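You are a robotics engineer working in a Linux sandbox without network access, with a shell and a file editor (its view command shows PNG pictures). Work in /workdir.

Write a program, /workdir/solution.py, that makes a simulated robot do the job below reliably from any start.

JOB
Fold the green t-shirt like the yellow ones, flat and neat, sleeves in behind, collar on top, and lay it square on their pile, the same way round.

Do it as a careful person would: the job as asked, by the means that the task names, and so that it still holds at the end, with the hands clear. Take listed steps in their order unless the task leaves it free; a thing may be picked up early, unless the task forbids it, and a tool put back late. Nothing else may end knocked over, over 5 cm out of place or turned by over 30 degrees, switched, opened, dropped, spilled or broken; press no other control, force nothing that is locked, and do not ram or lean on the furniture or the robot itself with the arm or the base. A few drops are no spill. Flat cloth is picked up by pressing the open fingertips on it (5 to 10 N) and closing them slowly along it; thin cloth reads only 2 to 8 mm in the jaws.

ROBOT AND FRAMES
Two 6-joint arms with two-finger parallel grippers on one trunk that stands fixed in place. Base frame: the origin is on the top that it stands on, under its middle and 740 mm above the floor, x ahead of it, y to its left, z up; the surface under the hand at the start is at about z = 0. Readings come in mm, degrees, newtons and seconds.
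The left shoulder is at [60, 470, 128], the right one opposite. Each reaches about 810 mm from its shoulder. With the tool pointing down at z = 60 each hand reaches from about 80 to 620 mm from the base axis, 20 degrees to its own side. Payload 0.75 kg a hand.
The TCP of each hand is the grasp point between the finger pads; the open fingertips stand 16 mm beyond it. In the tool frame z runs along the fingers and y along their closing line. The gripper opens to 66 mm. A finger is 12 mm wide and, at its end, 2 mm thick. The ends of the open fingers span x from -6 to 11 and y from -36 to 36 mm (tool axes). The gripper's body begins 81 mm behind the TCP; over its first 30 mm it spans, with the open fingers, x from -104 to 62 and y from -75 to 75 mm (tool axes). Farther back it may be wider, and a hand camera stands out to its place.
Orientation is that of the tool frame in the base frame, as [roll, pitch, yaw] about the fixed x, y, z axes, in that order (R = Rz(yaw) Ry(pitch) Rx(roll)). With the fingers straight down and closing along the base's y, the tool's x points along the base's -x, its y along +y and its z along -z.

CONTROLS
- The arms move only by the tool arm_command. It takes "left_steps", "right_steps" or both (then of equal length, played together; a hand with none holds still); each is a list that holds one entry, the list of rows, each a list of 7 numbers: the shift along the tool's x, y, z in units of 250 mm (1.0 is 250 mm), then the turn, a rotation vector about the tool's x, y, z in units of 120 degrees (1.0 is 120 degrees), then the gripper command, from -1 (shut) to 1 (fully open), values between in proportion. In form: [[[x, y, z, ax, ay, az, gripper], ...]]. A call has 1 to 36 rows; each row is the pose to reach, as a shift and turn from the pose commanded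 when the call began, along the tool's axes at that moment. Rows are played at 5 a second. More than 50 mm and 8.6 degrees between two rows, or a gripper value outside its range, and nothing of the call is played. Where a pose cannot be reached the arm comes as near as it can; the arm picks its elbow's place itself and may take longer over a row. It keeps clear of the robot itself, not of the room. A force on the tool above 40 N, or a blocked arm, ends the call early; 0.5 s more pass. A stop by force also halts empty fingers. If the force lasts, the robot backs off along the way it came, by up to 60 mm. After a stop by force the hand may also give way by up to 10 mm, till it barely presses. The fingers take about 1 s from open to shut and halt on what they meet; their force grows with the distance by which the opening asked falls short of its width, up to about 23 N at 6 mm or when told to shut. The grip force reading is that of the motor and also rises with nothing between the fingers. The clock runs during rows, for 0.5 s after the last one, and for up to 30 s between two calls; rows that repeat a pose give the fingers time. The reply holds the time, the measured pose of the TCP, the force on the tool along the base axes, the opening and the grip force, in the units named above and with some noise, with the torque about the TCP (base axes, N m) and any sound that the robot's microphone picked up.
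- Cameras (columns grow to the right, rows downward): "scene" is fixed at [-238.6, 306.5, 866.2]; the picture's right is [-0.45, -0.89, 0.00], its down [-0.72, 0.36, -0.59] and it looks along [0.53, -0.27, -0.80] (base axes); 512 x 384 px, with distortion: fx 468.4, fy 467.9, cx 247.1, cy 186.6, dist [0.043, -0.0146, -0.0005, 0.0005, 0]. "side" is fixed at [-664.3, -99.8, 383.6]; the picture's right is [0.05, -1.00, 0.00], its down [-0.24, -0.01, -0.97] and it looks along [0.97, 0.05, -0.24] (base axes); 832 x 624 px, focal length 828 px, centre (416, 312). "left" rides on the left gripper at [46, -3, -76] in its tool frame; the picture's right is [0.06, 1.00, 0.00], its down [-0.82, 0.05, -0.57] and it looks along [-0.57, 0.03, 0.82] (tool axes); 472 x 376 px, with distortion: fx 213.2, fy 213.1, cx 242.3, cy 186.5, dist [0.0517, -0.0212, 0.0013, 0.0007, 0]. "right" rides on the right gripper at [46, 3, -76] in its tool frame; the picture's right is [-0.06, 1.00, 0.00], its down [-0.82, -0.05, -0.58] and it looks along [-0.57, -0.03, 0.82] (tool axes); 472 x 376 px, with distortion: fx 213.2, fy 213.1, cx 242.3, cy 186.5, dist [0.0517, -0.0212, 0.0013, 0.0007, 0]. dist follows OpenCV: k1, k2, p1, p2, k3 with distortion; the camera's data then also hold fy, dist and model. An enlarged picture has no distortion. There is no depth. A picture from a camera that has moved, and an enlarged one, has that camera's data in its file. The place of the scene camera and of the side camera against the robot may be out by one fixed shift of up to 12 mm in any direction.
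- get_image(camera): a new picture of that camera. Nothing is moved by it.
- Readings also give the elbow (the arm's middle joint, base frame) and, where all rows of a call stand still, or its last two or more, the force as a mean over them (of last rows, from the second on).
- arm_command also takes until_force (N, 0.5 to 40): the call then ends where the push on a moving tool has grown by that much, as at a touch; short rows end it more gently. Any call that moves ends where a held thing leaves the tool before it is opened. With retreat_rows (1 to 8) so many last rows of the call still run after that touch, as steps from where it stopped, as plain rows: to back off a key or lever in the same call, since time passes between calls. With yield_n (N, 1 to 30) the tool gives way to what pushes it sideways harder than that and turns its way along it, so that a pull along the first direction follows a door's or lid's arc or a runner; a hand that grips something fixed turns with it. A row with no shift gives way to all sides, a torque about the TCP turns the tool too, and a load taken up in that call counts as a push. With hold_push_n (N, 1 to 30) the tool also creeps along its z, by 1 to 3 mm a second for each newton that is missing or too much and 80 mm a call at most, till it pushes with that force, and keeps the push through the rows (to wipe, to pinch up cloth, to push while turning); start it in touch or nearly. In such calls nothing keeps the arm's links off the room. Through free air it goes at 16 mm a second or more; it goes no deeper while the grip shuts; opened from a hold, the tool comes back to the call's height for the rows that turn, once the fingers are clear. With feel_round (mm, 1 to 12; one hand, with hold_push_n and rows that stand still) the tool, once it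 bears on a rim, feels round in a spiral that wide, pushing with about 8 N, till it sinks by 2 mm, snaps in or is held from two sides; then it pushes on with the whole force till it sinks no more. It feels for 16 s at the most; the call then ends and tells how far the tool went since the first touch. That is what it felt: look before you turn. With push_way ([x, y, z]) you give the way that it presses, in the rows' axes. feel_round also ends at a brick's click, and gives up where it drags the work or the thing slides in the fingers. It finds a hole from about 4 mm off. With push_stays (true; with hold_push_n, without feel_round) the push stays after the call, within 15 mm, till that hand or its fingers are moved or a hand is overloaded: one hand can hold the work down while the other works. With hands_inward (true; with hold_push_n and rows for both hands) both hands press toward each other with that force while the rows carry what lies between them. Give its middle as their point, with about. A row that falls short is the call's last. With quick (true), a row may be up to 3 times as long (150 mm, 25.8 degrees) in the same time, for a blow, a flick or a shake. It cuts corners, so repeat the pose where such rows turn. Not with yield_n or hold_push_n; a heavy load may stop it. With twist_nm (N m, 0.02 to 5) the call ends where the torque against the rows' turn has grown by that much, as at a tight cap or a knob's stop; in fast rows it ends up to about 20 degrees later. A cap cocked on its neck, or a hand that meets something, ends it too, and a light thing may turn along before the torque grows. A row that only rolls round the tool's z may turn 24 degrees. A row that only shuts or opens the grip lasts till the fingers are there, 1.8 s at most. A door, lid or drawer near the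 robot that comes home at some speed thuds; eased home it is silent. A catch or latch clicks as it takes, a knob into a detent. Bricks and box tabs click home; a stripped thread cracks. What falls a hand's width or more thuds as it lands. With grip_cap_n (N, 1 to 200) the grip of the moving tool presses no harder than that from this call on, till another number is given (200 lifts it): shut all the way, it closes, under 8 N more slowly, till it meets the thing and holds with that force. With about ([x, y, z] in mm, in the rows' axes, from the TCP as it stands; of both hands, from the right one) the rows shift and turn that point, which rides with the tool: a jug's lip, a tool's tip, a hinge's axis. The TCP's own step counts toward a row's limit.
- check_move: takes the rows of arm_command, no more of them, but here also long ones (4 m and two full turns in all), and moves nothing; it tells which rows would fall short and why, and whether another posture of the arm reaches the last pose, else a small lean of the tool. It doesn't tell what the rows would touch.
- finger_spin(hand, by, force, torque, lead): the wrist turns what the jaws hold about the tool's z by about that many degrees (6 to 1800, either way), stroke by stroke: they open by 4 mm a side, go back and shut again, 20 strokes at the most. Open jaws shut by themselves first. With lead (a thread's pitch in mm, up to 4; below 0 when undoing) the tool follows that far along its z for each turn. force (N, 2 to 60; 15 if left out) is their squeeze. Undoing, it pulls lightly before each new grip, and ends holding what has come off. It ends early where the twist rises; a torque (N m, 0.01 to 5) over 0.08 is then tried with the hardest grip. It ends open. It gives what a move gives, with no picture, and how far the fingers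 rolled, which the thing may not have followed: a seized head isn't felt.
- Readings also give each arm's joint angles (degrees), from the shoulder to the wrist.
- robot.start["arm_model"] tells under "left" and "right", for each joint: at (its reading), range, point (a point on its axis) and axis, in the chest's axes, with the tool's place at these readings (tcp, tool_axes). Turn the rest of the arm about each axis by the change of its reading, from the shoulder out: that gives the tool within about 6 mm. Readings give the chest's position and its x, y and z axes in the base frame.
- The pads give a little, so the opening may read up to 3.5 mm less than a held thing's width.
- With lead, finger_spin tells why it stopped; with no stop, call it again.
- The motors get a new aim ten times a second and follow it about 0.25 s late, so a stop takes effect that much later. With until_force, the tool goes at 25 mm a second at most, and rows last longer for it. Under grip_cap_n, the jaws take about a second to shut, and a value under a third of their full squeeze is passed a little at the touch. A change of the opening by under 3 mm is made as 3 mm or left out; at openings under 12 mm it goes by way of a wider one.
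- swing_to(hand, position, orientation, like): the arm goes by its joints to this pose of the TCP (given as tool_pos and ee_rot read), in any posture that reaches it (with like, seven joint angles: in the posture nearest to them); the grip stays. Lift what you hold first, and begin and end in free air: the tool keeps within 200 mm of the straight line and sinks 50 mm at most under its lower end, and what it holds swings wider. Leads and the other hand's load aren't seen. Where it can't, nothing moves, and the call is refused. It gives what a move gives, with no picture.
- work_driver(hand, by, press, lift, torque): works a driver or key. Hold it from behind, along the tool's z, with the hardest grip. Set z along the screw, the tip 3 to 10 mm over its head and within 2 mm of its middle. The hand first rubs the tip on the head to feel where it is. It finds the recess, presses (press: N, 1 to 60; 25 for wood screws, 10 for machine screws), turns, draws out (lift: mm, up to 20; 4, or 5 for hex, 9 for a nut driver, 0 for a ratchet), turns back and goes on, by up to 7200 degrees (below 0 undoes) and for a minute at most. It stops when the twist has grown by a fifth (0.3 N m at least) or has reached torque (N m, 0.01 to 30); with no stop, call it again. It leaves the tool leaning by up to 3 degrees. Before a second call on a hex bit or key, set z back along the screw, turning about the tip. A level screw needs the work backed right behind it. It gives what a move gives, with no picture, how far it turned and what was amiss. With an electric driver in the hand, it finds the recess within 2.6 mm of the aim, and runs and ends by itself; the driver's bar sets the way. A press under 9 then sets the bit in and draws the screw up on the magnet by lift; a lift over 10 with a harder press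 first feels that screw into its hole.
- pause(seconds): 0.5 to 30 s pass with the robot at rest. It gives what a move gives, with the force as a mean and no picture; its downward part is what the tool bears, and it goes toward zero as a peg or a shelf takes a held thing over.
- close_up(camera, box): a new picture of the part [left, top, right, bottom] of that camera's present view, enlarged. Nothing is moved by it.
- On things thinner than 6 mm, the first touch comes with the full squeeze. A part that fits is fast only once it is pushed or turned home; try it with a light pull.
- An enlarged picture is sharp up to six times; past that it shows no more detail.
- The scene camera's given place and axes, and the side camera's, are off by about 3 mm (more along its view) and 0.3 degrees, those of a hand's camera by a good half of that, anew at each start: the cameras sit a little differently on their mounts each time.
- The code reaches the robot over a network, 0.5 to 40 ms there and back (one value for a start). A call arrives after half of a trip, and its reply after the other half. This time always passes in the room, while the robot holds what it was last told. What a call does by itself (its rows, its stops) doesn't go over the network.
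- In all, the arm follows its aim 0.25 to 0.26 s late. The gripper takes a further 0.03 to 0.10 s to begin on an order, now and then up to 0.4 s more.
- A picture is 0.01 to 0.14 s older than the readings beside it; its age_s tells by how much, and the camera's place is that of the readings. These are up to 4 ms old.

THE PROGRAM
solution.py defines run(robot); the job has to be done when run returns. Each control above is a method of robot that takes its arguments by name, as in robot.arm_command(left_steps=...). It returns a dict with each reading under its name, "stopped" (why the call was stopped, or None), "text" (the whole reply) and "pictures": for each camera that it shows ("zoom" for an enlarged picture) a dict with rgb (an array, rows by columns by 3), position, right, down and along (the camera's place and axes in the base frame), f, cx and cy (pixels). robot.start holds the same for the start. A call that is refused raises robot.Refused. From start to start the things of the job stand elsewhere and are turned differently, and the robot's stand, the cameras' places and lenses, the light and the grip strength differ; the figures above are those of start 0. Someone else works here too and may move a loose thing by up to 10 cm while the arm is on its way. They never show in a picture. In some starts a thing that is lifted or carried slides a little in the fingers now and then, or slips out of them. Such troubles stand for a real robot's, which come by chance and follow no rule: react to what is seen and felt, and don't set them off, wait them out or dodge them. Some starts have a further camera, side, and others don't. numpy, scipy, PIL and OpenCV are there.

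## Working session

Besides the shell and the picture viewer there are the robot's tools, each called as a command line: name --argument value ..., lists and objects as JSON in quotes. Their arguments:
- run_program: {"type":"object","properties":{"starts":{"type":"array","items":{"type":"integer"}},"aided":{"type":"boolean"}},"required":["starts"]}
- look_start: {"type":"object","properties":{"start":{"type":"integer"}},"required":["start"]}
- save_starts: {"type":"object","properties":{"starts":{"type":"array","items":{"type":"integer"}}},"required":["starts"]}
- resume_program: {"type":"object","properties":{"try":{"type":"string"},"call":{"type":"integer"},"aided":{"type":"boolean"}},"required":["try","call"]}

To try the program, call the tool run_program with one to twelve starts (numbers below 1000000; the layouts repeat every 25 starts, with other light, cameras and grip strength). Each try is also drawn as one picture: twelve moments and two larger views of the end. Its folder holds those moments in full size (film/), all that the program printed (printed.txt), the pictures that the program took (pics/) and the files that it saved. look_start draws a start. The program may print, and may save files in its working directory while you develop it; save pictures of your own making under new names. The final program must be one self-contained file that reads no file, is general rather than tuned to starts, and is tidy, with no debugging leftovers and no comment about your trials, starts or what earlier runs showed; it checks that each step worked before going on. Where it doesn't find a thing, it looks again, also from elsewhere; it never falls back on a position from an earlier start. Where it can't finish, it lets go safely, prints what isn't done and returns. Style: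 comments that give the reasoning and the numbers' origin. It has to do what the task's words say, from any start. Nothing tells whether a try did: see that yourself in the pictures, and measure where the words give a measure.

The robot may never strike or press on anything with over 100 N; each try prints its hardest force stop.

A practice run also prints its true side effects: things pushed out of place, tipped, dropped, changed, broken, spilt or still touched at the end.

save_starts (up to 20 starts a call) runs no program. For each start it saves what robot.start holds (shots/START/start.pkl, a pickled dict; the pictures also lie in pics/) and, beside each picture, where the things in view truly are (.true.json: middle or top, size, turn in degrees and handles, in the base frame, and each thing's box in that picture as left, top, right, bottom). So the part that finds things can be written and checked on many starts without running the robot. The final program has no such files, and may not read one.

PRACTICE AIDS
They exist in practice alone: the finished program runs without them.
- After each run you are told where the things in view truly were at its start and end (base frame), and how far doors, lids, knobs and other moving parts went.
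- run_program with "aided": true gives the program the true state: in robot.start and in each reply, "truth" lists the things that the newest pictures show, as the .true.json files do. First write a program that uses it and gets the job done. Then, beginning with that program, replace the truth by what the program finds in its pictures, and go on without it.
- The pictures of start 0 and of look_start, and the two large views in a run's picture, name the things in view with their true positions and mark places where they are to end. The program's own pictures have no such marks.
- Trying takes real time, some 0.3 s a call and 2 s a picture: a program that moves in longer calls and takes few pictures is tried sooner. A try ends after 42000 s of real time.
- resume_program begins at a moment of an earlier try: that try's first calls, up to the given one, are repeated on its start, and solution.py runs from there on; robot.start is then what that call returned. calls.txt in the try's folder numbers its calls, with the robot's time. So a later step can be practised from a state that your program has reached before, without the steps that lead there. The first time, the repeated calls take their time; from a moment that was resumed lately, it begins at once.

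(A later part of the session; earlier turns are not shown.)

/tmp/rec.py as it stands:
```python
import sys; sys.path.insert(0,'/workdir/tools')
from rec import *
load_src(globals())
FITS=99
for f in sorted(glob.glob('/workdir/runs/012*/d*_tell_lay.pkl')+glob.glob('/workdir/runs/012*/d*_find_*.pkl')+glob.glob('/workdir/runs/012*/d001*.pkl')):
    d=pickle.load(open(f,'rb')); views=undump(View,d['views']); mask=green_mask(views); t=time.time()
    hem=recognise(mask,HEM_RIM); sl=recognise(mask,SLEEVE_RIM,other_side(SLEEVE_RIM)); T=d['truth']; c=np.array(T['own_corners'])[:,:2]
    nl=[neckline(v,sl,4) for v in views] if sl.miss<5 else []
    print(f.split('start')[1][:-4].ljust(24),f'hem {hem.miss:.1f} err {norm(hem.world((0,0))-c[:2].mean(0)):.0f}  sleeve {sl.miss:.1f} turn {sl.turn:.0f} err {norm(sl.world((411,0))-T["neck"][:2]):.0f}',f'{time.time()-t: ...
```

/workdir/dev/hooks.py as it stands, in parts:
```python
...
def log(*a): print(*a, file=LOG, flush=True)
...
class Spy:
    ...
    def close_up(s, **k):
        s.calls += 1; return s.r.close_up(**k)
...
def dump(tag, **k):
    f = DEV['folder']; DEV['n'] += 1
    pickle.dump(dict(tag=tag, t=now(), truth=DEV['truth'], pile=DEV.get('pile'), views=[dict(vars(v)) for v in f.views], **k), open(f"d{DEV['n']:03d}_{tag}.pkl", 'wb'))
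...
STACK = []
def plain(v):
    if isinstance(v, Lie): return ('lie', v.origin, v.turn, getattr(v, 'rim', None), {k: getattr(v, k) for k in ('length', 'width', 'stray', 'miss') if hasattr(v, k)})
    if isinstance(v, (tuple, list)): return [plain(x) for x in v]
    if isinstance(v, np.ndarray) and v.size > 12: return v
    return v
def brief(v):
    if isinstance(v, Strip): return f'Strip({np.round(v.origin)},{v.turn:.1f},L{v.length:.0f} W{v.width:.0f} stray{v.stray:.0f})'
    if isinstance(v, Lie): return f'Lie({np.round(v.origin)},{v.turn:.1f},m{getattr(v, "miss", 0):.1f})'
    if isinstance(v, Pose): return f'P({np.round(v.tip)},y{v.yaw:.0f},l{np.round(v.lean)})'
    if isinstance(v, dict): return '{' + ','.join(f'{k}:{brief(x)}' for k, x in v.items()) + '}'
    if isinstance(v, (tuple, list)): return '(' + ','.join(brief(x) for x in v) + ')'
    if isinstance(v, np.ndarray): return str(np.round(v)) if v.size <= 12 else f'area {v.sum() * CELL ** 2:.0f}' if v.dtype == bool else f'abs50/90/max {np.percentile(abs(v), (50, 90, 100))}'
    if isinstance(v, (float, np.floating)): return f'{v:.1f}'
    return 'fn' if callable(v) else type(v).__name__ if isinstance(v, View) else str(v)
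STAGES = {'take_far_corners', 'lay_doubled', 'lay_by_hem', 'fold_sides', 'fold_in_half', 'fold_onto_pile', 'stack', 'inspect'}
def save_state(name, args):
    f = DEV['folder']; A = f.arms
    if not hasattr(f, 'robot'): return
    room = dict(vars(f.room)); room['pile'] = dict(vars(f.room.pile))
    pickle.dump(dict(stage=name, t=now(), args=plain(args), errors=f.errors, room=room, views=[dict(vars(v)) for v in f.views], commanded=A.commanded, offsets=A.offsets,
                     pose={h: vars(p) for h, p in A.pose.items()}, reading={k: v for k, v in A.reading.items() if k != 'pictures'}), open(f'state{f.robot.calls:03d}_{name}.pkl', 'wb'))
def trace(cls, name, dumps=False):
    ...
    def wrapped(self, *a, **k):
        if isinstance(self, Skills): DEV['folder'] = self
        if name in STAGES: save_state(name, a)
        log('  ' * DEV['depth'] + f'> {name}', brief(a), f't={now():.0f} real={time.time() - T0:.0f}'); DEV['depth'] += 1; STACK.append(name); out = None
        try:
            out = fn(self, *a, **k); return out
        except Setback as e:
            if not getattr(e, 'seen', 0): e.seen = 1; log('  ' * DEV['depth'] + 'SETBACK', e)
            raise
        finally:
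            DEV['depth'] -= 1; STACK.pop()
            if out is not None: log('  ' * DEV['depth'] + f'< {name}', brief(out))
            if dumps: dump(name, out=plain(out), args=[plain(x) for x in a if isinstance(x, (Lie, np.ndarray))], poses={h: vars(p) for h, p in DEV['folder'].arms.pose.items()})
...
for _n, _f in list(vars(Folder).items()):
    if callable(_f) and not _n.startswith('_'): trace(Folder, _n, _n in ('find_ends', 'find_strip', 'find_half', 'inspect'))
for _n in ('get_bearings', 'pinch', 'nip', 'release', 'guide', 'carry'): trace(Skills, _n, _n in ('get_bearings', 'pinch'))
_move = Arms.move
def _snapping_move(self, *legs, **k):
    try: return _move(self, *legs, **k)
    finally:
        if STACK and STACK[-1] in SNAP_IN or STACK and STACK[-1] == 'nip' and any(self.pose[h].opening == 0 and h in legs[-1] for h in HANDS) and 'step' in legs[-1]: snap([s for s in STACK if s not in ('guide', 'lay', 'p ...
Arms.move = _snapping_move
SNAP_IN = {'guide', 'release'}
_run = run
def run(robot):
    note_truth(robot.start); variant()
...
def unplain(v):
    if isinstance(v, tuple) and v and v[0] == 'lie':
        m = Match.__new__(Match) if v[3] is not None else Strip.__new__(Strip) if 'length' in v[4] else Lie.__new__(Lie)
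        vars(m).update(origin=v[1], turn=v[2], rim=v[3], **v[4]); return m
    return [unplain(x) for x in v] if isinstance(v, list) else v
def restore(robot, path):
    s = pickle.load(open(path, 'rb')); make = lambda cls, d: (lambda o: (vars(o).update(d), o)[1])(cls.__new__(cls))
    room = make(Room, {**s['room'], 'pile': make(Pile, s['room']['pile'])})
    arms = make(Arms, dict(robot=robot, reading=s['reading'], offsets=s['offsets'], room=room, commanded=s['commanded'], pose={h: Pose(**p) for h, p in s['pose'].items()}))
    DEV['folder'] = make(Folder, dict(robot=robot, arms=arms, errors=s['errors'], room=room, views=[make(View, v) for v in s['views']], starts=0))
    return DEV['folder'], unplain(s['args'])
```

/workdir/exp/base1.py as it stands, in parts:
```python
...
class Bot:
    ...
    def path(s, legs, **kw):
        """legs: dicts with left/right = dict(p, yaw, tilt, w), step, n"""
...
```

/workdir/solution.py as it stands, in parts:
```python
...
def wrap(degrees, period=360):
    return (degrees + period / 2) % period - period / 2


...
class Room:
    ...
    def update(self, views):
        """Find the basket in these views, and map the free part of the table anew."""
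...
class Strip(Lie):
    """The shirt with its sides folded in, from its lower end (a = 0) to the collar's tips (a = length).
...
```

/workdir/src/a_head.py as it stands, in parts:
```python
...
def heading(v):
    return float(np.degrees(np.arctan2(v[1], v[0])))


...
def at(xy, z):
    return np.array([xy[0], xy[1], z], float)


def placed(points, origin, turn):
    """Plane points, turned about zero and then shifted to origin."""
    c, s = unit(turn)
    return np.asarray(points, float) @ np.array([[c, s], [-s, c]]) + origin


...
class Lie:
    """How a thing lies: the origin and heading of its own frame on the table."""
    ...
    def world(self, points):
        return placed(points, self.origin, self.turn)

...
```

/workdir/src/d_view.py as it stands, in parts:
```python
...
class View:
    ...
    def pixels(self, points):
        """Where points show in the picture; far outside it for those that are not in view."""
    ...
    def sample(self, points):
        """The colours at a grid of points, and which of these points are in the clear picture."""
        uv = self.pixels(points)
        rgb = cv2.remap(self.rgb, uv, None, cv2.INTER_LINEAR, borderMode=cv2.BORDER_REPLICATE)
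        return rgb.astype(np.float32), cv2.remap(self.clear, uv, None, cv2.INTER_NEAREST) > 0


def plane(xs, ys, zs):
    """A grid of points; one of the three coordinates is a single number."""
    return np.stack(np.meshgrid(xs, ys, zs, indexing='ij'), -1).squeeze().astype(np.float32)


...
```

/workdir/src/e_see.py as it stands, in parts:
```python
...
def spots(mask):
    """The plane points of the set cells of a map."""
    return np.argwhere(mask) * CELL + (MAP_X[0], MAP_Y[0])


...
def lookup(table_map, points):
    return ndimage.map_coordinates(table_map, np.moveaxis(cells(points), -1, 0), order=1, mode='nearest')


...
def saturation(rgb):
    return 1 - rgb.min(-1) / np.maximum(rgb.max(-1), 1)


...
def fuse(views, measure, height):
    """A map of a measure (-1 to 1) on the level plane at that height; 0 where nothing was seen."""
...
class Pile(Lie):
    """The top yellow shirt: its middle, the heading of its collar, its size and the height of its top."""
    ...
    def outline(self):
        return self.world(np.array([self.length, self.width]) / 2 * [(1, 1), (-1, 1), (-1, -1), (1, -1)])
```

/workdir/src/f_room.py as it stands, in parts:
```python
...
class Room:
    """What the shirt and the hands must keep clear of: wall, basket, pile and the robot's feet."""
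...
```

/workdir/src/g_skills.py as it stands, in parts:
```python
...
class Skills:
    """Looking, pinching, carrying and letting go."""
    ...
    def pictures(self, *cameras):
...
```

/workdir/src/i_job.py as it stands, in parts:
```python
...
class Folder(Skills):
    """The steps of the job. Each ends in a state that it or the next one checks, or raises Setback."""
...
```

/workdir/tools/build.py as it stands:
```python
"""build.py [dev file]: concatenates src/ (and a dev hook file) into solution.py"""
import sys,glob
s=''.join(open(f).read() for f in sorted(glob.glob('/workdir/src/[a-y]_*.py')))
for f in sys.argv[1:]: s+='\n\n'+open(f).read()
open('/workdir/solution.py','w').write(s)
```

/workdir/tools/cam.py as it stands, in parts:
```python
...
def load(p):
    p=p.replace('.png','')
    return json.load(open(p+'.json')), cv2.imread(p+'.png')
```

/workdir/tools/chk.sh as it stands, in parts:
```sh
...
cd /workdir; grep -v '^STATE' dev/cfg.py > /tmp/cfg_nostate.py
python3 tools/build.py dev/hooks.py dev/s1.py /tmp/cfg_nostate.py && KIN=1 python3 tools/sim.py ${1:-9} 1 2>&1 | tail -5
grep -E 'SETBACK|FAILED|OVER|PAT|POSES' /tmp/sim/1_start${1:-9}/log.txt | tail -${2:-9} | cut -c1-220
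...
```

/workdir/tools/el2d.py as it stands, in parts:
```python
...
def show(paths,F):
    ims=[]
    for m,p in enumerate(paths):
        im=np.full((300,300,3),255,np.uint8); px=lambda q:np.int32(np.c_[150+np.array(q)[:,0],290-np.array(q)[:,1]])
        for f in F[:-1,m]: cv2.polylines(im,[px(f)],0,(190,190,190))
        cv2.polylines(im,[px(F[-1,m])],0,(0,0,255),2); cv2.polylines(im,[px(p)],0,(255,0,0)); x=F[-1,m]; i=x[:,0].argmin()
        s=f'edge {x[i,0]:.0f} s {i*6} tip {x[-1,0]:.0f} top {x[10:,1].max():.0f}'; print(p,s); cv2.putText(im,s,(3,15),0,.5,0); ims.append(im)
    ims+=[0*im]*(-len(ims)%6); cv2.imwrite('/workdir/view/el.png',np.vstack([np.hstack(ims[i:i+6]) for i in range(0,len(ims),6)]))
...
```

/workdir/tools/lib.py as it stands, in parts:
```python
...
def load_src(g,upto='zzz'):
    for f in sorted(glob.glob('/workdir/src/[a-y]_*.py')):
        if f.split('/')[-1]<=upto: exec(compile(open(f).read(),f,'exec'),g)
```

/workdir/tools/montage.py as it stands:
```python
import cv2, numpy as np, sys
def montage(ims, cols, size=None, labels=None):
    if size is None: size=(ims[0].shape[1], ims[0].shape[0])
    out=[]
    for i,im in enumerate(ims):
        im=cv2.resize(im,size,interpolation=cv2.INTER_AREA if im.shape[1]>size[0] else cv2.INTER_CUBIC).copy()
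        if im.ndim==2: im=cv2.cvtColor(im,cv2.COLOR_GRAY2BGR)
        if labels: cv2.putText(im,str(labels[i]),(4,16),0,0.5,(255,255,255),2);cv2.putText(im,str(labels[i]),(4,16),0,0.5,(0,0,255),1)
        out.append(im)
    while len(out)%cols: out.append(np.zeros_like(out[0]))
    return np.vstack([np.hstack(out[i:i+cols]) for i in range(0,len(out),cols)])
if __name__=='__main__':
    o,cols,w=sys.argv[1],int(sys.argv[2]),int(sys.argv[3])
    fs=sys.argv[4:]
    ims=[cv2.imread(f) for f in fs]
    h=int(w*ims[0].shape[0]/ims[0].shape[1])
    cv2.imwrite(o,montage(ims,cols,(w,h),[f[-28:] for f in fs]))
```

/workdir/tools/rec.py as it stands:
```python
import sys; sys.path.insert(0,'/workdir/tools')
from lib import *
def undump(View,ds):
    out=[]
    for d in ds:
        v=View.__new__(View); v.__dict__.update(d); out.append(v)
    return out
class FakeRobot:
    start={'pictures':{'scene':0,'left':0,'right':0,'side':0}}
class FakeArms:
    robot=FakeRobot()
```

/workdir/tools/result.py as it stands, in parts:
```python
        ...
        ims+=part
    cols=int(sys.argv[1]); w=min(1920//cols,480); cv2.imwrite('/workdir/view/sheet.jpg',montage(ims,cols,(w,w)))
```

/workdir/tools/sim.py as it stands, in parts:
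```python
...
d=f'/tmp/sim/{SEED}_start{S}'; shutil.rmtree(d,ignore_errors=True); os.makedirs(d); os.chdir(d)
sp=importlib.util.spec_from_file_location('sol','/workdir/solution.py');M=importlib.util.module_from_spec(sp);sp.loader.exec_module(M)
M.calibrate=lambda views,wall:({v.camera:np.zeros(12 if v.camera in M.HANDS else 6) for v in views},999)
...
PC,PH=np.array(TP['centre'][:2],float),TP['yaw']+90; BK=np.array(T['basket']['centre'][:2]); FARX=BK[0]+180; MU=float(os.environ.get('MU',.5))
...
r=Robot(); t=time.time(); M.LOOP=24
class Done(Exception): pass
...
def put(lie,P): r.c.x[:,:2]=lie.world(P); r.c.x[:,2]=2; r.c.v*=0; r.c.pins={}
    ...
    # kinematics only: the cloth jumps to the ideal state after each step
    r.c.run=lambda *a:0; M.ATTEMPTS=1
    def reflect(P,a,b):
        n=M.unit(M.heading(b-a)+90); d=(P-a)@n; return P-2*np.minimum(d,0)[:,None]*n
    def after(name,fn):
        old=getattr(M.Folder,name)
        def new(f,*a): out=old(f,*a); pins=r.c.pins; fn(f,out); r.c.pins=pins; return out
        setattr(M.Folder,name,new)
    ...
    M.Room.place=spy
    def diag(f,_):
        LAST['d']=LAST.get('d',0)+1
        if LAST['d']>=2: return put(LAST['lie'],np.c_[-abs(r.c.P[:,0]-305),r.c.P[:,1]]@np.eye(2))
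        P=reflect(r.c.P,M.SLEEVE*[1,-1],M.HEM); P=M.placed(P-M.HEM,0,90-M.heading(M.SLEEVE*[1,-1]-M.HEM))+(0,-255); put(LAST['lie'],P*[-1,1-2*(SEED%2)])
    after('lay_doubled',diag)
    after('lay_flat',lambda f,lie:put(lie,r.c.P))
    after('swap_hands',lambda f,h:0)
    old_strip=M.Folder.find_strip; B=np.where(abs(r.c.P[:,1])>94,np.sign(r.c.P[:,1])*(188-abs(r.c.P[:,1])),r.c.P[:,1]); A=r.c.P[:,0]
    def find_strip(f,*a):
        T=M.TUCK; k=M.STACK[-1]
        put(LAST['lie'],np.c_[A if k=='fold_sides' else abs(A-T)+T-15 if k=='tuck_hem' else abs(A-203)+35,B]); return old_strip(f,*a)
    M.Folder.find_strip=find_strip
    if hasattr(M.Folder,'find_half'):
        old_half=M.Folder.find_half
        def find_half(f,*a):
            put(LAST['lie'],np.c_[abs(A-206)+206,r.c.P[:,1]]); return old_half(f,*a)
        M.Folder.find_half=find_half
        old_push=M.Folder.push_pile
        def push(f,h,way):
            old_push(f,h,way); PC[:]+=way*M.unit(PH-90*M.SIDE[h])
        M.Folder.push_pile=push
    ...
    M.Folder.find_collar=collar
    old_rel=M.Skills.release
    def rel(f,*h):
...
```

```bash
cd /workdir; python3 - <<'EOF'
import re
s=open('dev/hooks.py').read()
s=s.replace("""    if isinstance(v, Strip): return f'Strip({np.round(v.origin)},{v.turn:.1f},L{v.length:.0f} W{v.width:.0f} stray{v.stray:.0f})'
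""","""    if isinstance(v, Pile): return f'Pile({np.round(v.origin)},{v.turn:.1f},L{v.length:.0f} W{v.width:.0f} top{v.top:.0f})'
""")
s=s.replace("STAGES = {'take_far_corners', 'lay_doubled', 'lay_by_hem', 'fold_sides', 'fold_in_half', 'fold_onto_pile', 'stack', 'inspect'}",
"STAGES = {'take_far_corners', 'lay_by_sleeves', 'fold_in_half', 'swap_hands', 'check_half', 'fold_onto_pile', 'flaws', 'recover'}")
s=s.replace("trace(Folder, _n, _n in ('find_ends', 'find_strip', 'find_half', 'inspect'))","_n == 'time_left' or trace(Folder, _n, _n in ('look_over', 'fold_in_half', 'flaws', 'take_fold_line'))")
s=s.replace("for _n in ('get_bearings', 'pinch', 'nip', 'release', 'guide', 'carry'):","for _n in ('get_bearings', 'pinch', 'nip', 'release', 'guide', 'carry', 'pat'):")
s=s.replace("Strip.__new__(Strip) if 'length' in v[4] else ","").replace(", starts=0","")
s=s.replace("if name in STAGES: save_state(name, a)","if name in STAGES: save_state(name, [x for x in a if not isinstance(x, Exception)])")
s=s.replace("""_run = run
""","""def watch(name, show):
    fn = globals()[name]
    def wrapped(*a, **k):
        out = fn(*a, **k); log('  ' * DEV['depth'] + '= ' + name, show(a, out)); return out
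    globals()[name] = wrapped
def _neck(a, out):
    DEV['n'] += 1; pickle.dump(dict(view=dict(vars(a[0])), lie=plain(a[1]), out=out, truth=DEV['truth']), open(f"n{DEV['n']:03d}_neck.pkl", 'wb')); return f'{out:.3f} {a[0].camera}'
watch('neckline', _neck); watch('crease', lambda a, o: f'b {a[2]} a {o:.0f}'); watch('waist_edge', lambda a, o: f'{a[2]} {brief(o)}')
watch('recognise', lambda a, o: f'{len(a[1])} {brief(o)}')
_update = Room.update
def _logged_update(self, views):
    _update(self, views); log('  ' * DEV['depth'] + 'ROOM', brief(self.pile), 'basket', np.round(spots(self.to_basket < 0).mean(0)) if (self.to_basket < 0).any() else None, (DEV.get('pile') or {}).get('centre'), (DEV.get('pile') or {}).get('yaw'))
Room.update = _logged_update
_flaws = Folder.flaws
def _zooming_flaws(self):
    out = _flaws(self); pile = self.room.pile; DEV['n'] += 1
    box = np.array([at(pile.origin + (p - pile.origin) * 1.35, z) for p in pile.outline() for z in (0, 90)])
    for cam in ('scene', 'side'):
        with contextlib.suppress(Exception):
            v = self.pictures(cam)[0]; uv = v.pixels(box); b = np.clip(np.r_[uv.min(0), uv.max(0)], 0, np.tile(v.rgb.shape[1::-1], 2))
            cv2.imwrite(f"zoom_{DEV['n']:03d}_{cam}.jpg", self.robot.close_up(camera=cam, box=[int(e) for e in b])['pictures']['zoom']['rgb'][..., ::-1])
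    log('FLAWS', out); return out
Folder.flaws = _zooming_flaws
_run = run
""")
s=s.replace("if s not in ('guide', 'lay', 'pinch', 'lay_flat', 'hoist', 'take_edges')","if s not in ('guide', 'lay', 'pinch', 'hoist')")
s=s.replace("SNAP_IN = {'guide', 'release'}","SNAP_IN = {'guide', 'release'}")
open('dev/hooks.py','w').write(s)

s=open('tools/sim.py').read()
a=s.index("    def diag(f,_):"); b=s.index("    old_rel=M.Skills.release")
s=s[:a]+"""    def diag(f,_):
        P=reflect(r.c.P,M.SLEEVE*[1,-1],M.HEM); P=M.placed(P-M.HEM,0,90-M.heading(M.SLEEVE*[1,-1]-M.HEM))+(0,-255); put(LAST['lie'],P*[-1,1-2*(SEED%2)])
    after('shake_out',diag)
    after('lay_by_sleeves',lambda f,_:put(LAST['lie'],np.c_[np.where(r.c.P[:,0]>312,624-r.c.P[:,0],r.c.P[:,0])-312,r.c.P[:,1]]))
    old_lay=M.Folder.lay; A=r.c.P[:,0]
    def lay(f,*a):
        out=old_lay(f,*a)
        if M.STACK[-1]=='fold_in_half': put(out,np.c_[abs(A-202)+196,r.c.P[:,1]])
        return out
    M.Folder.lay=lay
    old_pat=M.Skills.pat
    def pat(f,*a):
        old_pat(f,*a); B=np.where(abs(r.c.P[:,1])>94,np.sign(r.c.P[:,1])*(188-abs(r.c.P[:,1])),r.c.P[:,1]); put(M.Lie(PC,PH),np.c_[abs(A-202)+196-310,B]); r.c.x[:,2]=56
    M.Skills.pat=pat
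    N=[int(os.environ.get('BACK',0))]
    old_front=M.Folder.shows_front
    def front(f,*a):
        old_front(f,*a); N[0]-=1; return N[0]<0
    M.Folder.shows_front=front
"""+s[b:]
open('tools/sim.py','w').write(s)
EOF
python3 tools/build.py dev/hooks.py && time KIN=1 python3 tools/sim.py 9 0 2>&1 | tail -12; grep -vE '#|guide|POSES|SNAP' /tmp/sim/0_start9/log.txt | cut -c1-170 | head -120
```

```text
Setback: the halves do not lie square on each other
Setback: the halves do not lie square on each other
Setback: the halves do not lie square on each other
Setback: the halves do not lie square on each other
Setback: the halves do not lie square on each other
Setback: the halves do not lie square on each other
Setback: the halves do not lie square on each other
Setback: the halves do not lie square on each other
Setback: the halves do not lie square on each other
Setback: the halves do not lie square on each other
Not done: the shirt is not folded.
9 0 robot s 1004 real 424 extent on pile [14. 81.] [337. 513.] neck [258. 362.] hems [[186.0, 478.0], [337.0, 205.0]]
> get_bearings () t=0 real=2
  ROOM Pile([ 165. -239.],-3.8,L247 W190 top37) basket [446. 444.] None None
> work () t=19 real=18
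  > spread ((),False) t=19 real=18
    > look_over () t=19 real=18
      ROOM Pile([ 165. -239.],-3.8,L247 W190 top37) basket [421. 447.] None None
    = recognise 1 None
    = recognise 2 None
    > take_corner (()) t=25 real=22
      > pinch ({left:fn}) t=25 real=23
        > nip ({left:P([ 59. 216.   0.],y-162,l[-0. -0.])},5.0) t=29 real=24
    < take_corner left
    > shake_out (left) t=33 real=25
      > take_far_corners (left) t=33 real=25
        > trail (left) t=33 real=25
          > hoist (left,[362.   3.]) t=33 real=25
        < trail Lie([345.  12.],150.0,m0.0)
        > pinch ({right:fn}) t=43 real=26
          > nip ({right:P([327.  20.   0.],y151,l[-0.  0.])},5.0) t=46 real=27
      > lay (493.7,-405,0,340,((10,250),(-230,170),(-335,130)),((left,(-300,100),610.0),(right,(-300,-100),610.0)),range(-30, 31, 5)) t=50 real=27
        > carry ({left:[158. 331. 385.],right:[ 115. -161.  385.]}) t=50 real=29
        > release (left,right) t=58 real=29
      < lay Lie([540.  50.],-5.0,m0.0)
    > look_over () t=59 real=30
      ROOM Pile([ 165. -239.],-3.8,L247 W190 top37) basket [421. 447.] None None
    = recognise 1 None
    = recognise 2 Lie([624. -87.],137.6,m0.6)
    > lay_by_sleeves (Lie([624. -87.],137.6,m0.6)) t=68 real=34
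      > pinch ({left:fn,right:fn}) t=68 real=34
        > nip ({left:P([545. 290.   0.],y43,l[7. 7.]),right:P([240. -49.   0.],y36,l[0. 0.])},5.0) t=71 real=36
      > lay (493.7,-405,0,340,((10,250),(-70,200),(-80,165),(-315,165)),((left,(-110.0,142.0),610.0),(right,(-110.0,-142.0),610.0)),range(-30, 31, 5)) t=76 real=36
        > carry ({left:[151. 324. 385.],right:[ 108. -168.  385.]}) t=76 real=38
        > release (left,right) t=83 real=39
      < lay Lie([532.  42.],-5.0,m0.0)
    > look_over () t=85 real=39
      ROOM Pile([ 165. -239.],-3.8,L247 W190 top37) basket [421. 447.] None None
    = recognise 1 Lie([222.  70.],-5.0,m1.1)
    = waist_edge -1 [ 202. -158.]
    = waist_edge 1 [203. 156.]
  < spread Lie([222.  70.],-5.0,m1.1)
  > fold_in_half (Lie([222.  70.],-5.0,m1.1)) t=95 real=43
    > pinch ({left:fn,right:fn}) t=95 real=43
      = waist_edge 1 [203. 156.]
      = waist_edge -1 [ 202. -158.]
      = waist_edge 1 [203. 157.]
      = waist_edge -1 [ 202. -156.]
      > nip ({left:P([436. 194.   0.],y-95,l[-0. -0.]),right:P([411. -89.   0.],y85,l[0. 0.])},5.0) t=98 real=45
    > lay (305.0,467.0,202.0,235.0,((435,60),(385,170),(312,235),(245,190),(192.0,160)),((right,(202.0,100.0),630.0),(left,(380.0,100.0),630.0)),range(0, 61, 5)) t=102 re
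      > carry ({left:[449. 251. 280.],right:[578. -26. 280.]}) t=102 real=47
      > release (left,right) t=108 real=48
    < lay Lie([ 90. -85.],25.0,m0.0)
    > look_over ([371.  46.]) t=110 real=48
      ROOM Pile([ 165. -239.],-3.8,L247 W190 top37) basket [421. 447.] None None
  < fold_in_half Lie([ 83. -87.],25.0,m0.8)
  > shows_front (Lie([ 83. -87.],25.0,m0.8)) t=118 real=51
    = neckline 0.000 left
    = neckline 0.000 right
  < shows_front False
  > check_half (Lie([ 83. -87.],25.0,m0.8)) t=124 real=52
    = crease b -100.0 a 207
    = crease b 100.0 a 210
    SETBACK the halves do not lie square on each other
  > recover (the halves do not lie square on each other) t=124 real=53
    > release () t=124 real=53
  > spread ((),False) t=126 real=53
    > look_over () t=126 real=53
      ROOM Pile([ 165. -239.],-3.8,L247 W190 top37) basket [421. 447.] None None
    = recognise 1 None
    = recognise 2 Lie([ 83. -85.],24.7,m1.9)
    > lay_by_sleeves (Lie([ 83. -85.],24.7,m1.9)) t=131 real=57
      > pinch ({left:fn,right:fn}) t=131 real=57
        > nip ({left:P([268. 251.   0.],y-77,l[ 0. -0.]),right:P([ 463. -166.    0.],y128,l[-0.  0.])},5.0) t=133 real=59
      > lay (493.7,-405,0,340,((10,250),(-70,200),(-80,165),(-315,165)),((left,(-110.0,142.0),610.0),(right,(-110.0,-142.0),610.0)),range(-30, 31, 5)) t=138 real=60
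        > carry ({left:[151. 324. 385.],right:[ 108. -168.  385.]}) t=138 real=61
        > release (left,right) t=145 real=62
      < lay Lie([532.  42.],-5.0,m0.0)
    > look_over () t=146 real=63
      ROOM Pile([ 165. -239.],-3.8,L247 W190 top37) basket [421. 447.] None None
    = recognise 1 Lie([222.  70.],-5.0,m1.1)
    = waist_edge -1 [ 202. -158.]
    = waist_edge 1 [203. 156.]
  < spread Lie([222.  70.],-5.0,m1.1)
  > fold_in_half (Lie([222.  70.],-5.0,m1.1)) t=154 real=67
    > pinch ({left:fn,right:fn}) t=154 real=67
      = waist_edge 1 [203. 156.]
      = waist_edge -1 [ 202. -158.]
      = waist_edge 1 [203. 157.]
      = waist_edge -1 [ 202. -156.]
      > nip ({left:P([436. 194.   0.],y-95,l[-0. -0.]),right:P([411. -89.   0.],y85,l[0. 0.])},5.0) t=156 real=69
    > lay (305.0,467.0,202.0,235.0,((435,60),(385,170),(312,235),(245,190),(192.0,160)),((right,(202.0,100.0),630.0),(left,(380.0,100.0),630.0)),range(0, 61, 5)) t=160 re
      > carry ({left:[449. 251. 280.],right:[578. -26. 280.]}) t=160 real=71
      > release (left,right) t=166 real=72
    < lay Lie([ 90. -85.],25.0,m0.0)
    > look_over ([371.  46.]) t=168 real=72
      ROOM Pile([ 165. -239.],-3.8,L247 W190 top37) basket [421. 447.] None None
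  < fold_in_half Lie([ 83. -87.],25.0,m0.8)
  > shows_front (Lie([ 83. -87.],25.0,m0.8)) t=176 real=75
    = neckline 0.000 left
    = neckline 0.000 right
  < shows_front False
  > check_half (Lie([ 83. -87.],25.0,m0.8)) t=182 real=76
    = crease b -100.0 a 207
    = crease b 100.0 a 210
    SETBACK the halves do not lie square on each other
  > recover (the halves do not lie square on each other) t=182 real=77
    > release () t=182 real=77
  > spread ((),False) t=184 real=77
    > look_over () t=184 real=77
      ROOM Pile([ 165. -239.],-3.8,L247 W190 top37) basket [421. 447.] None None
    = recognise 1 None
    = recognise 2 Lie([ 83. -85.],24.7,m1.9)
    > lay_by_sleeves (Lie([ 83. -85.],24.7,m1.9)) t=190 real=81
      > pinch ({left:fn,right:fn}) t=190 real=81
        > nip ({left:P([268. 251.   0.],y-77,l[ 0. -0.]),right:P([ 463. -166.    0.],y128,l[-0.  0.])},5.0) t=192 real=84
      > lay (493.7,-405,0,340,((10,250),(-70,200),(-80,165),(-315,165)),((left,(-110.0,142.0),610.0),(right,(-110.0,-142.0),610.0)),range(-30, 31, 5)) t=196 real=84
        > carry ({left:[151. 324. 385.],right:[ 108. -168.  385.]}) t=196 real=86
        > release (left,right) t=203 real=87
      < lay Lie([532.  42.],-5.0,m0.0)
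    > look_over () t=205 real=87
      ROOM Pile([ 165. -239.],-3.8,L247 W190 top37) basket [421. 447.] None None
real	7m7.774s
user	7m48.551s
sys	0m8.879s
```

```bash
cd /workdir; grep -h HELD runs/01[789]_start609/log.txt runs/020*/log.txt | cut -c1-200; grep -E 'SNAP|^P |nip' runs/017_start609/log.txt | cut -c1-250 | head -20; ls runs/017_start609/*.pkl
```

```text
HELD {False: np.float64(214.0), 'crease': np.float64(200.0)} Lie([129. 314.],-60.8,m1.0)
HELD {False: np.float64(214.0), 'crease': np.float64(200.0), True: np.float64(380.0)} Lie([129. 314.],-60.8,m1.0)
HELD {False: np.float64(214.0), 'crease': np.float64(200.0), True: np.float64(380.0)} Lie([120. 306.],-58.9,m2.3)
HELD {False: np.float64(214.0), 'crease': np.float64(200.0), True: np.float64(380.0)} Lie([120. 306.],-58.9,m2.3)
HELD {False: np.float64(214.0), 'crease': np.float64(200.0)} Lie([129. 314.],-60.8,m1.0)
HELD {False: np.float64(214.0), 'crease': np.float64(200.0), True: np.float64(372.0)} Lie([129. 314.],-60.8,m1.0)
HELD {False: np.float64(214.0), 'crease': np.float64(200.0), True: np.float64(372.0)} Lie([120. 306.],-59.1,m2.2)
HELD {False: np.float64(214.0), 'crease': np.float64(200.0), True: np.float64(372.0)} Lie([120. 306.],-59.1,m2.2)
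HELD {False: np.float64(214.0), 'crease': np.float64(200.0)} Lie([129. 314.],-60.8,m1.0)
HELD {False: np.float64(214.0), 'crease': np.float64(200.0), True: np.float64(372.0)} Lie([129. 314.],-60.8,m1.0)
HELD {False: np.float64(213.0), 'crease': np.float64(199.0), True: np.float64(372.0)} Lie([119. 305.],-58.7,m2.4)
HELD {False: np.float64(213.0), 'crease': np.float64(199.0), True: np.float64(371.0)} Lie([119. 305.],-58.7,m2.4)
HELD {False: np.float64(214.0), 'crease': np.float64(200.0)} Lie([129. 314.],-60.8,m1.0)
HELD {False: np.float64(214.0), 'crease': np.float64(200.0), True: np.float64(372.0)} Lie([129. 314.],-60.8,m1.0)
HELD {False: np.float64(213.0), 'crease': np.float64(199.0), True: np.float64(372.0)} Lie([120. 306.],-58.9,m2.4)
HELD {False: np.float64(213.0), 'crease': np.float64(199.0), True: np.float64(371.0)} Lie([120. 306.],-58.9,m2.4)
P {'fold': 206.0, 'drag': 30.0, 'depth': 235.0, 'how': 'mid', 'half': 95.0, 'over': 110.0, 'z_turn': 195.0, 'shift': 0.0, 'press': 1.0, 'far_in': 180.0}
    > nip ({left:P([383. 222.   0.],y51,l[0. 0.]),right:P([198.  -3.   0.],y51,l[0. 0.])},5.0,16) t=163 real=1629
      SNAP 1 nip corners [[232, 356, 10], [32, 110, 5], [239, -76, 1], [460, 177, 3]] neck [450, -9, 2] open 0.88 top 32.0
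        SNAP 3 carry corners [[482, -12, 66], [217, -169, 66], [188, -168, 133], [523, -11, 133]] neck [375, -120, 69] open 0.15 top 282.0
      SNAP 4 fold_in_half corners [[449, 35, 2], [174, -100, 2], [120, -44, 1], [473, 117, 1]] neck [334, -47, 2] open 0.53 top 27.0
      SNAP 5 release corners [[448, 35, 2], [173, -99, 2], [119, -42, 1], [473, 117, 1]] neck [332, -47, 2] open 0.53 top 27.0
    > nip ({left:P([312. 172.   0.],y-59,l[ 5. -9.]),right:P([398.  29.   0.],y-59,l[-5.  9.])},5.0,16) t=197 real=1993
      SNAP 7 nip corners [[443, 37, 2], [186, -96, 2], [119, -40, 1], [463, 126, 1]] neck [347, -41, 10] open 0.5 top 43.0
      SNAP 9 carry corners [[43, -165, 217], [69, -89, 94], [214, -164, 105], [179, -95, 298]] neck [277, -167, 358] open 0.17 top 441.0
    SNAP 10 fold_onto_pile corners [[43, -196, 185], [73, -125, 59], [217, -212, 76], [180, -133, 263]] neck [270, -202, 331] open 0.17 top 413.0
      SNAP 11 steer corners [[26, -325, 7], [52, -142, 18], [199, -206, 43], [169, -288, 103]] neck [272, -359, 158] open 0.33 top 242.0
      SNAP 12 steer corners [[5, -312, 8], [52, -140, 15], [200, -206, 43], [166, -275, 61]] neck [277, -241, 63] open 0.34 top 93.0
    SNAP 13 release corners [[4, -313, 2], [52, -140, 16], [200, -206, 43], [166, -275, 60]] neck [276, -242, 58] open 0.35 top 93.0
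SNAP 15 end corners [[4, -313, 2], [52, -140, 16], [200, -206, 43], [166, -275, 60]] neck [276, -242, 58] open 0.35 top 93.0
runs/017_start609/d002_pinch.pkl
runs/017_start609/d006_find_half.pkl
runs/017_start609/d008_pinch.pkl
runs/017_start609/d014_inspect.pkl
runs/017_start609/moves.pkl
runs/017_start609/state125_fold_in_half.pkl
runs/017_start609/state151_fold_onto_pile.pkl
runs/017_start609/state180_inspect.pkl
```

```bash
cd /workdir; python3 - <<'EOF'
s=open('tools/sim.py').read()
s=s.replace("put(out,np.c_[abs(A-202)+196,r.c.P[:,1]])","put(out,np.c_[abs(A-192)+192,r.c.P[:,1]])").replace("np.c_[abs(A-202)+196-310,B]","np.c_[abs(A-192)+192-310,B]")
s=s.replace("r.c.run=lambda *a:0; M.ATTEMPTS=1","r.c.run=lambda *a:0; M.PATIENCE=int(os.environ.get('PAT',150))")
s=s.replace("sp=importlib.util.spec_from_file_location('sol','/workdir/solution.py')","sp=importlib.util.spec_from_file_location('sol',os.environ.get('SOL','/workdir/solution.py'))")
open('tools/sim.py','w').write(s)
EOF
cp solution.py /tmp/sol_kin.py
cat > tools/kin_all.sh <<'EOF'
#!/bin/bash
# kin_all.sh SEED PAR layouts...
S=$1; P=$2; shift; shift
echo "$@" | tr ' ' '\n' | xargs -P $P -I{} sh -c "SOL=/tmp/sol_kin.py KIN=1 OMP_NUM_THREADS=1 python3 tools/sim.py {} $S 2>&1 | tail -4 | cut -c1-200 | sed \"s/^/{}: /\""
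EOF
nohup bash tools/kin_all.sh 0 1 9 18 10 2 4 20 13 7 11 23 24 3 5 19 > /tmp/kin0.txt 2>&1 &
cat > tools/off1.py <<'EOF'
"""pile and basket from old dumps"""
import sys; sys.path.insert(0,'/workdir/tools')
from rec import *
load_src(globals())
np.set_printoptions(precision=0,suppress=True)
for run in sorted(glob.glob(sys.argv[1])):
    ds=sorted(glob.glob(run+'/d*.pkl'))
    d=pickle.load(open(ds[0],'rb'))
    if not d['views']: continue
    t=time.time(); room=Room(undump(View,d['views'])); p=room.pile
    def show(d,p):
        tp=d['pile']; 
        return f"off {placed(p.origin-tp['centre'][:2],0,-tp['yaw']-90)} dturn {wrap(p.turn-tp['yaw']-90):.1f} L{p.length:.0f} W{p.width:.0f} top {p.top:.0f} bask {spots(room.to_basket<0).mean(0)} {(room.to_basket<0).sum()*6.25/100:.0f}" if tp else 'no truth'
    print(run[-3:],show(d,p),f'{time.time()-t:.1f}s')
    for f in ds[1:]:
        if 'find_ends' in f or 'inspect' in f:
            d=pickle.load(open(f,'rb')); vs=undump(View,d['views']); before=room.pile
            try: raw=Pile(vs,room.pile)
            except Setback: raw=None
            room.update(vs); print('     ',f.split('/')[-1][:9],show(d,raw) if raw else None,'KEPT' if room.pile is before else '')
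EOF
OMP_NUM_THREADS=1 python3 tools/off1.py 'runs/016_*'
```

```text
600 off [-11.  -2.] dturn 1.0 L248 W188 top 37 bask [399. 444.] 433 12.7s
      d002_find off [-15.  -3.] dturn 0.2 L258 W187 top 37 bask [376. 442.] 491 
      d018_find off [-15.  -3.] dturn 0.2 L259 W186 top 37 bask [380. 443.] 485 
      d028_find off [-14.  -2.] dturn 0.2 L257 W186 top 37 bask [379. 443.] 483 
      d044_find off [-15.  -2.] dturn 0.2 L258 W186 top 37 bask [380. 441.] 491 
      d050_find off [-14.  -3.] dturn 0.2 L258 W187 top 37 bask [377. 442.] 491 
601 off [-3.  1.] dturn -1.4 L236 W193 top 37 bask [496. 422.] 571 12.8s
      d002_find off [-3.  4.] dturn -1.1 L237 W197 top 37 bask [483. 427.] 618 
      d012_find off [-3.  4.] dturn -0.4 L237 W199 top 37 bask [483. 427.] 619 
      d018_find off [-3.  4.] dturn -1.1 L238 W197 top 37 bask [483. 427.] 619 
      d024_find off [-3.  4.] dturn -1.1 L237 W197 top 37 bask [483. 427.] 617 
      d030_find off [-3.  4.] dturn -1.4 L237 W197 top 37 bask [483. 427.] 618 
      d056_insp off [-3.  5.] dturn -1.0 L237 W199 top 37 bask [483. 427.] 618 
602 off [ 5. -0.] dturn 0.3 L228 W188 top 37 bask [506. 371.] 822 12.0s
      d002_find off [ 6. -1.] dturn 0.3 L228 W190 top 37 bask [508. 373.] 810 
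      d015_find off [7. 0.] dturn 0.0 L227 W189 top 37 bask [510. 374.] 789 
      d021_find off [6. 1.] dturn 0.6 L228 W190 top 37 bask [509. 374.] 799 
      d027_find off [7. 0.] dturn 1.6 L227 W191 top 37 bask [508. 373.] 810 
603 off [-2.  7.] dturn 1.1 L256 W187 top 35 bask [410. 447.] 422 12.5s
      d002_find off [-1.  6.] dturn 1.1 L258 W188 top 35 bask [382. 450.] 495 
      d012_find off [-1.  6.] dturn 1.1 L259 W187 top 35 bask [382. 450.] 499 
      d018_find off [-1.  6.] dturn 1.1 L258 W187 top 35 bask [382. 449.] 497 
      d024_find off [-1.  6.] dturn 1.2 L258 W187 top 35 bask [381. 451.] 499 
      d030_find off [-1.  6.] dturn 1.1 L259 W187 top 35 bask [382. 449.] 501 
      d040_find off [-1.  6.] dturn 1.1 L259 W187 top 35 bask [386. 450.] 488 
      d046_find off [-1.  6.] dturn 1.1 L258 W187 top 35 bask [385. 450.] 486 
604 off [-10.   4.] dturn -1.1 L249 W191 top 31 bask [456. 397.] 673 12.4s
      d002_find off [-10.  -3.] dturn -4.0 L251 W191 top 31 bask [425. 407.] 807 
      d020_find off [-10.  -3.] dturn -4.0 L250 W191 top 31 bask [426. 408.] 804 
      d029_find off [-9.  1.] dturn -0.5 L250 W190 top 31 bask [425. 407.] 807 
609 off [ 3. -0.] dturn 0.4 L226 W187 top 35 bask [449. 444.] 442 12.1s
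      d002_find off [ 4. -1.] dturn 1.1 L226 W188 top 35 bask [427. 449.] 500 
      d012_find off [ 4. -0.] dturn 0.8 L227 W189 top 35 bask [423. 449.] 511 
      d018_find off [4. 0.] dturn 0.4 L226 W189 top 35 bask [427. 449.] 499 
      d024_find off [ 4. -0.] dturn 1.1 L226 W188 top 35 bask [423. 449.] 512 
      d038_insp None KEPT
613 off [-0.  5.] dturn -0.3 L228 W189 top 35 bask [499. 370.] 808 11.8s
      d002_find off [-0.  4.] dturn 0.1 L228 W192 top 35 bask [447. 393.] 1062 
      d012_find off [0. 4.] dturn 0.1 L228 W192 top 35 bask [505. 371.] 774 
      d022_find off [0. 4.] dturn 0.1 L227 W191 top 35 bask [448. 393.] 1056 
      d028_find off [-0.  4.] dturn -1.0 L228 W191 top 35 bask [447. 392.] 1068 
      d038_find off [0. 4.] dturn 0.1 L227 W192 top 35 bask [504. 371.] 776 
      d041_find off [-0.  4.] dturn -1.0 L228 W192 top 35 bask [447. 393.] 1056 
615 off [5. 1.] dturn 1.0 L230 W188 top 37 bask [503. 420.] 596 12.6s
      d002_find off [-0. -1.] dturn 1.0 L240 W190 top 37 bask [490. 427.] 635 
      d012_find off [ 1. -0.] dturn 1.0 L243 W190 top 37 bask [489. 427.] 639 
      d018_find off [ 4. -0.] dturn 1.0 L238 W190 top 37 bask [489. 426.] 647 
      d024_find off [ 3. -0.] dturn 1.0 L236 W190 top 37 bask [489. 427.] 640 
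      d050_insp None KEPT
616 off [-2.  1.] dturn 0.6 L225 W187 top 35 bask [500. 371.] 813 12.4s
      d002_find off [-13.  -1.] dturn 1.5 L253 W190 top 35 bask [494. 377.] 843 KEPT
      d012_find off [-12.   1.] dturn 0.6 L252 W188 top 35 bask [497. 378.] 820 KEPT
      d022_find off [-12.   1.] dturn 1.0 L253 W187 top 35 bask [498. 378.] 812 KEPT
      d032_find off [-13.   1.] dturn 1.0 L253 W187 top 35 bask [495. 377.] 841 KEPT
      d042_find off [-12.   1.] dturn 0.6 L252 W186 top 35 bask [504. 386.] 762 KEPT
617 off [4. 6.] dturn -1.1 L229 W191 top 29 bask [453. 445.] 423 12.6s
      d002_find off [5. 4.] dturn 1.4 L229 W191 top 29 bask [432. 450.] 472 
      d018_find off [4. 6.] dturn -0.4 L231 W192 top 29 bask [433. 449.] 478 
      d024_find off [6. 6.] dturn -0.7 L225 W191 top 29 bask [433. 449.] 481 
      d030_find off [5. 5.] dturn 0.5 L229 W191 top 29 bask [432. 450.] 472 
619 off [-4.  3.] dturn 1.1 L229 W188 top 33 bask [491. 447.] 445 12.5s
      d002_find off [-2.  4.] dturn -0.1 L228 W190 top 33 bask [474. 449.] 498 
      d018_find off [-2.  4.] dturn -0.1 L228 W190 top 33 bask [475. 449.] 495 
      d024_find off [-2.  4.] dturn -0.1 L228 W190 top 33 bask [475. 449.] 496 
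      d030_find off [-2.  4.] dturn -0.1 L228 W190 top 33 bask [475. 449.] 497 
622 off [ 6. -3.] dturn 1.7 L226 W188 top 37 bask [512. 426.] 535 12.7s
      d002_find off [ 6. -4.] dturn -0.0 L227 W191 top 37 bask [487. 427.] 634 
      d018_find off [ 5. -2.] dturn -1.6 L226 W191 top 37 bask [492. 432.] 594 
      d024_find off [ 6. -4.] dturn -0.2 L225 W191 top 37 bask [487. 427.] 634 
```

```bash
cd /workdir; cat > tools/off2.py <<'EOF'
"""pile pictures from old dumps"""
import sys; sys.path.insert(0,'/workdir/tools')
from top import *
ims=[]
for f in sys.argv[1:]:
    d=pickle.load(open(glob.glob(f)[0],'rb')); vs=undump(View,d['views']); tp=d['pile']; T=Lie(np.array(tp['centre'][:2]),tp['yaw']+90)
    ax=np.arange(180,-180,-1.); g=plane(ax,ax,37); g[...,:2]=T.world(g[...,:2]); tot=0;W=1e-30
    for v in vs:
        rgb,seen=v.sample(g); b=rgb.max(-1); robot=(b<30)|((b<110)&(saturation(rgb)<.3))|(rgb[...,2]>rgb[...,1]); seen&=~robot
        ray=g-np.float32(v.pos); f2=(ray*ray).sum(-1); w=seen*np.float64(v.focal[0]**2*ray[...,2]**4/f2**3)**1.5; tot=tot+w[...,None]*rgb; W=W+w
    im=np.uint8(np.clip(tot/W[...,None],0,255))[...,::-1].copy(); y=lookup(fuse(vs,yellowness,37),g[...,:2]); im2=np.uint8(np.repeat((127+127*y)[...,None],3,-1))
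    for x in (im,im2):
        cv2.rectangle(x,(int(180-94.5),int(180-114.5)),(int(180+94.5),int(180+114.5)),(0,0,255),1); cv2.putText(x,f.split('start')[-1][:9],(5,22),0,.7,(255,0,0),2); ims.append(x)
cv2.imwrite('view/sheet.jpg',montage(ims,4,(450,450)))
EOF
OMP_NUM_THREADS=1 python3 tools/off2.py 'runs/016_start600/d001*' 'runs/016_start603/d001*' 'runs/016_start604/d001*' 'runs/016_start616/d002*' 'runs/016_start609/d001*' 'runs/016_start613/d001*'; cat /tmp/kin0.txt
```

```text
9: Setback: the cloth could not be pinched
9: Not done: the shirt is not folded.
9: 9 0 robot s 179 real 70 extent on pile [10. 84.] [325. 516.] neck [263. 365.] hems [[174.0, 471.0], [325.0, 198.0]]
18: Setback: the cloth could not be pinched
18: Not done: the shirt is not folded.
18: 18 0 robot s 175 real 72 extent on pile [-28. 105.] [277. 549.] neck [224. 388.] hems [[140.0, 498.0], [277.0, 218.0]]
10: Setback: the green shirt is not in view
10: Setback: the shirt could not be spread out
10: Not done: the shirt is not folded.
10: 10 0 robot s 171 real 73 extent on pile [-107.  202.] [ 55. 347.] neck [-94. 283.] hems [[3.0, 310.0], [55.0, 219.0]]
2: Setback: the cloth could not be pinched
2: Not done: the shirt is not folded.
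2: 2 0 robot s 179 real 74 extent on pile [14. 46.] [344. 456.] neck [268. 323.] hems [[169.0, 421.0], [344.0, 162.0]]
```

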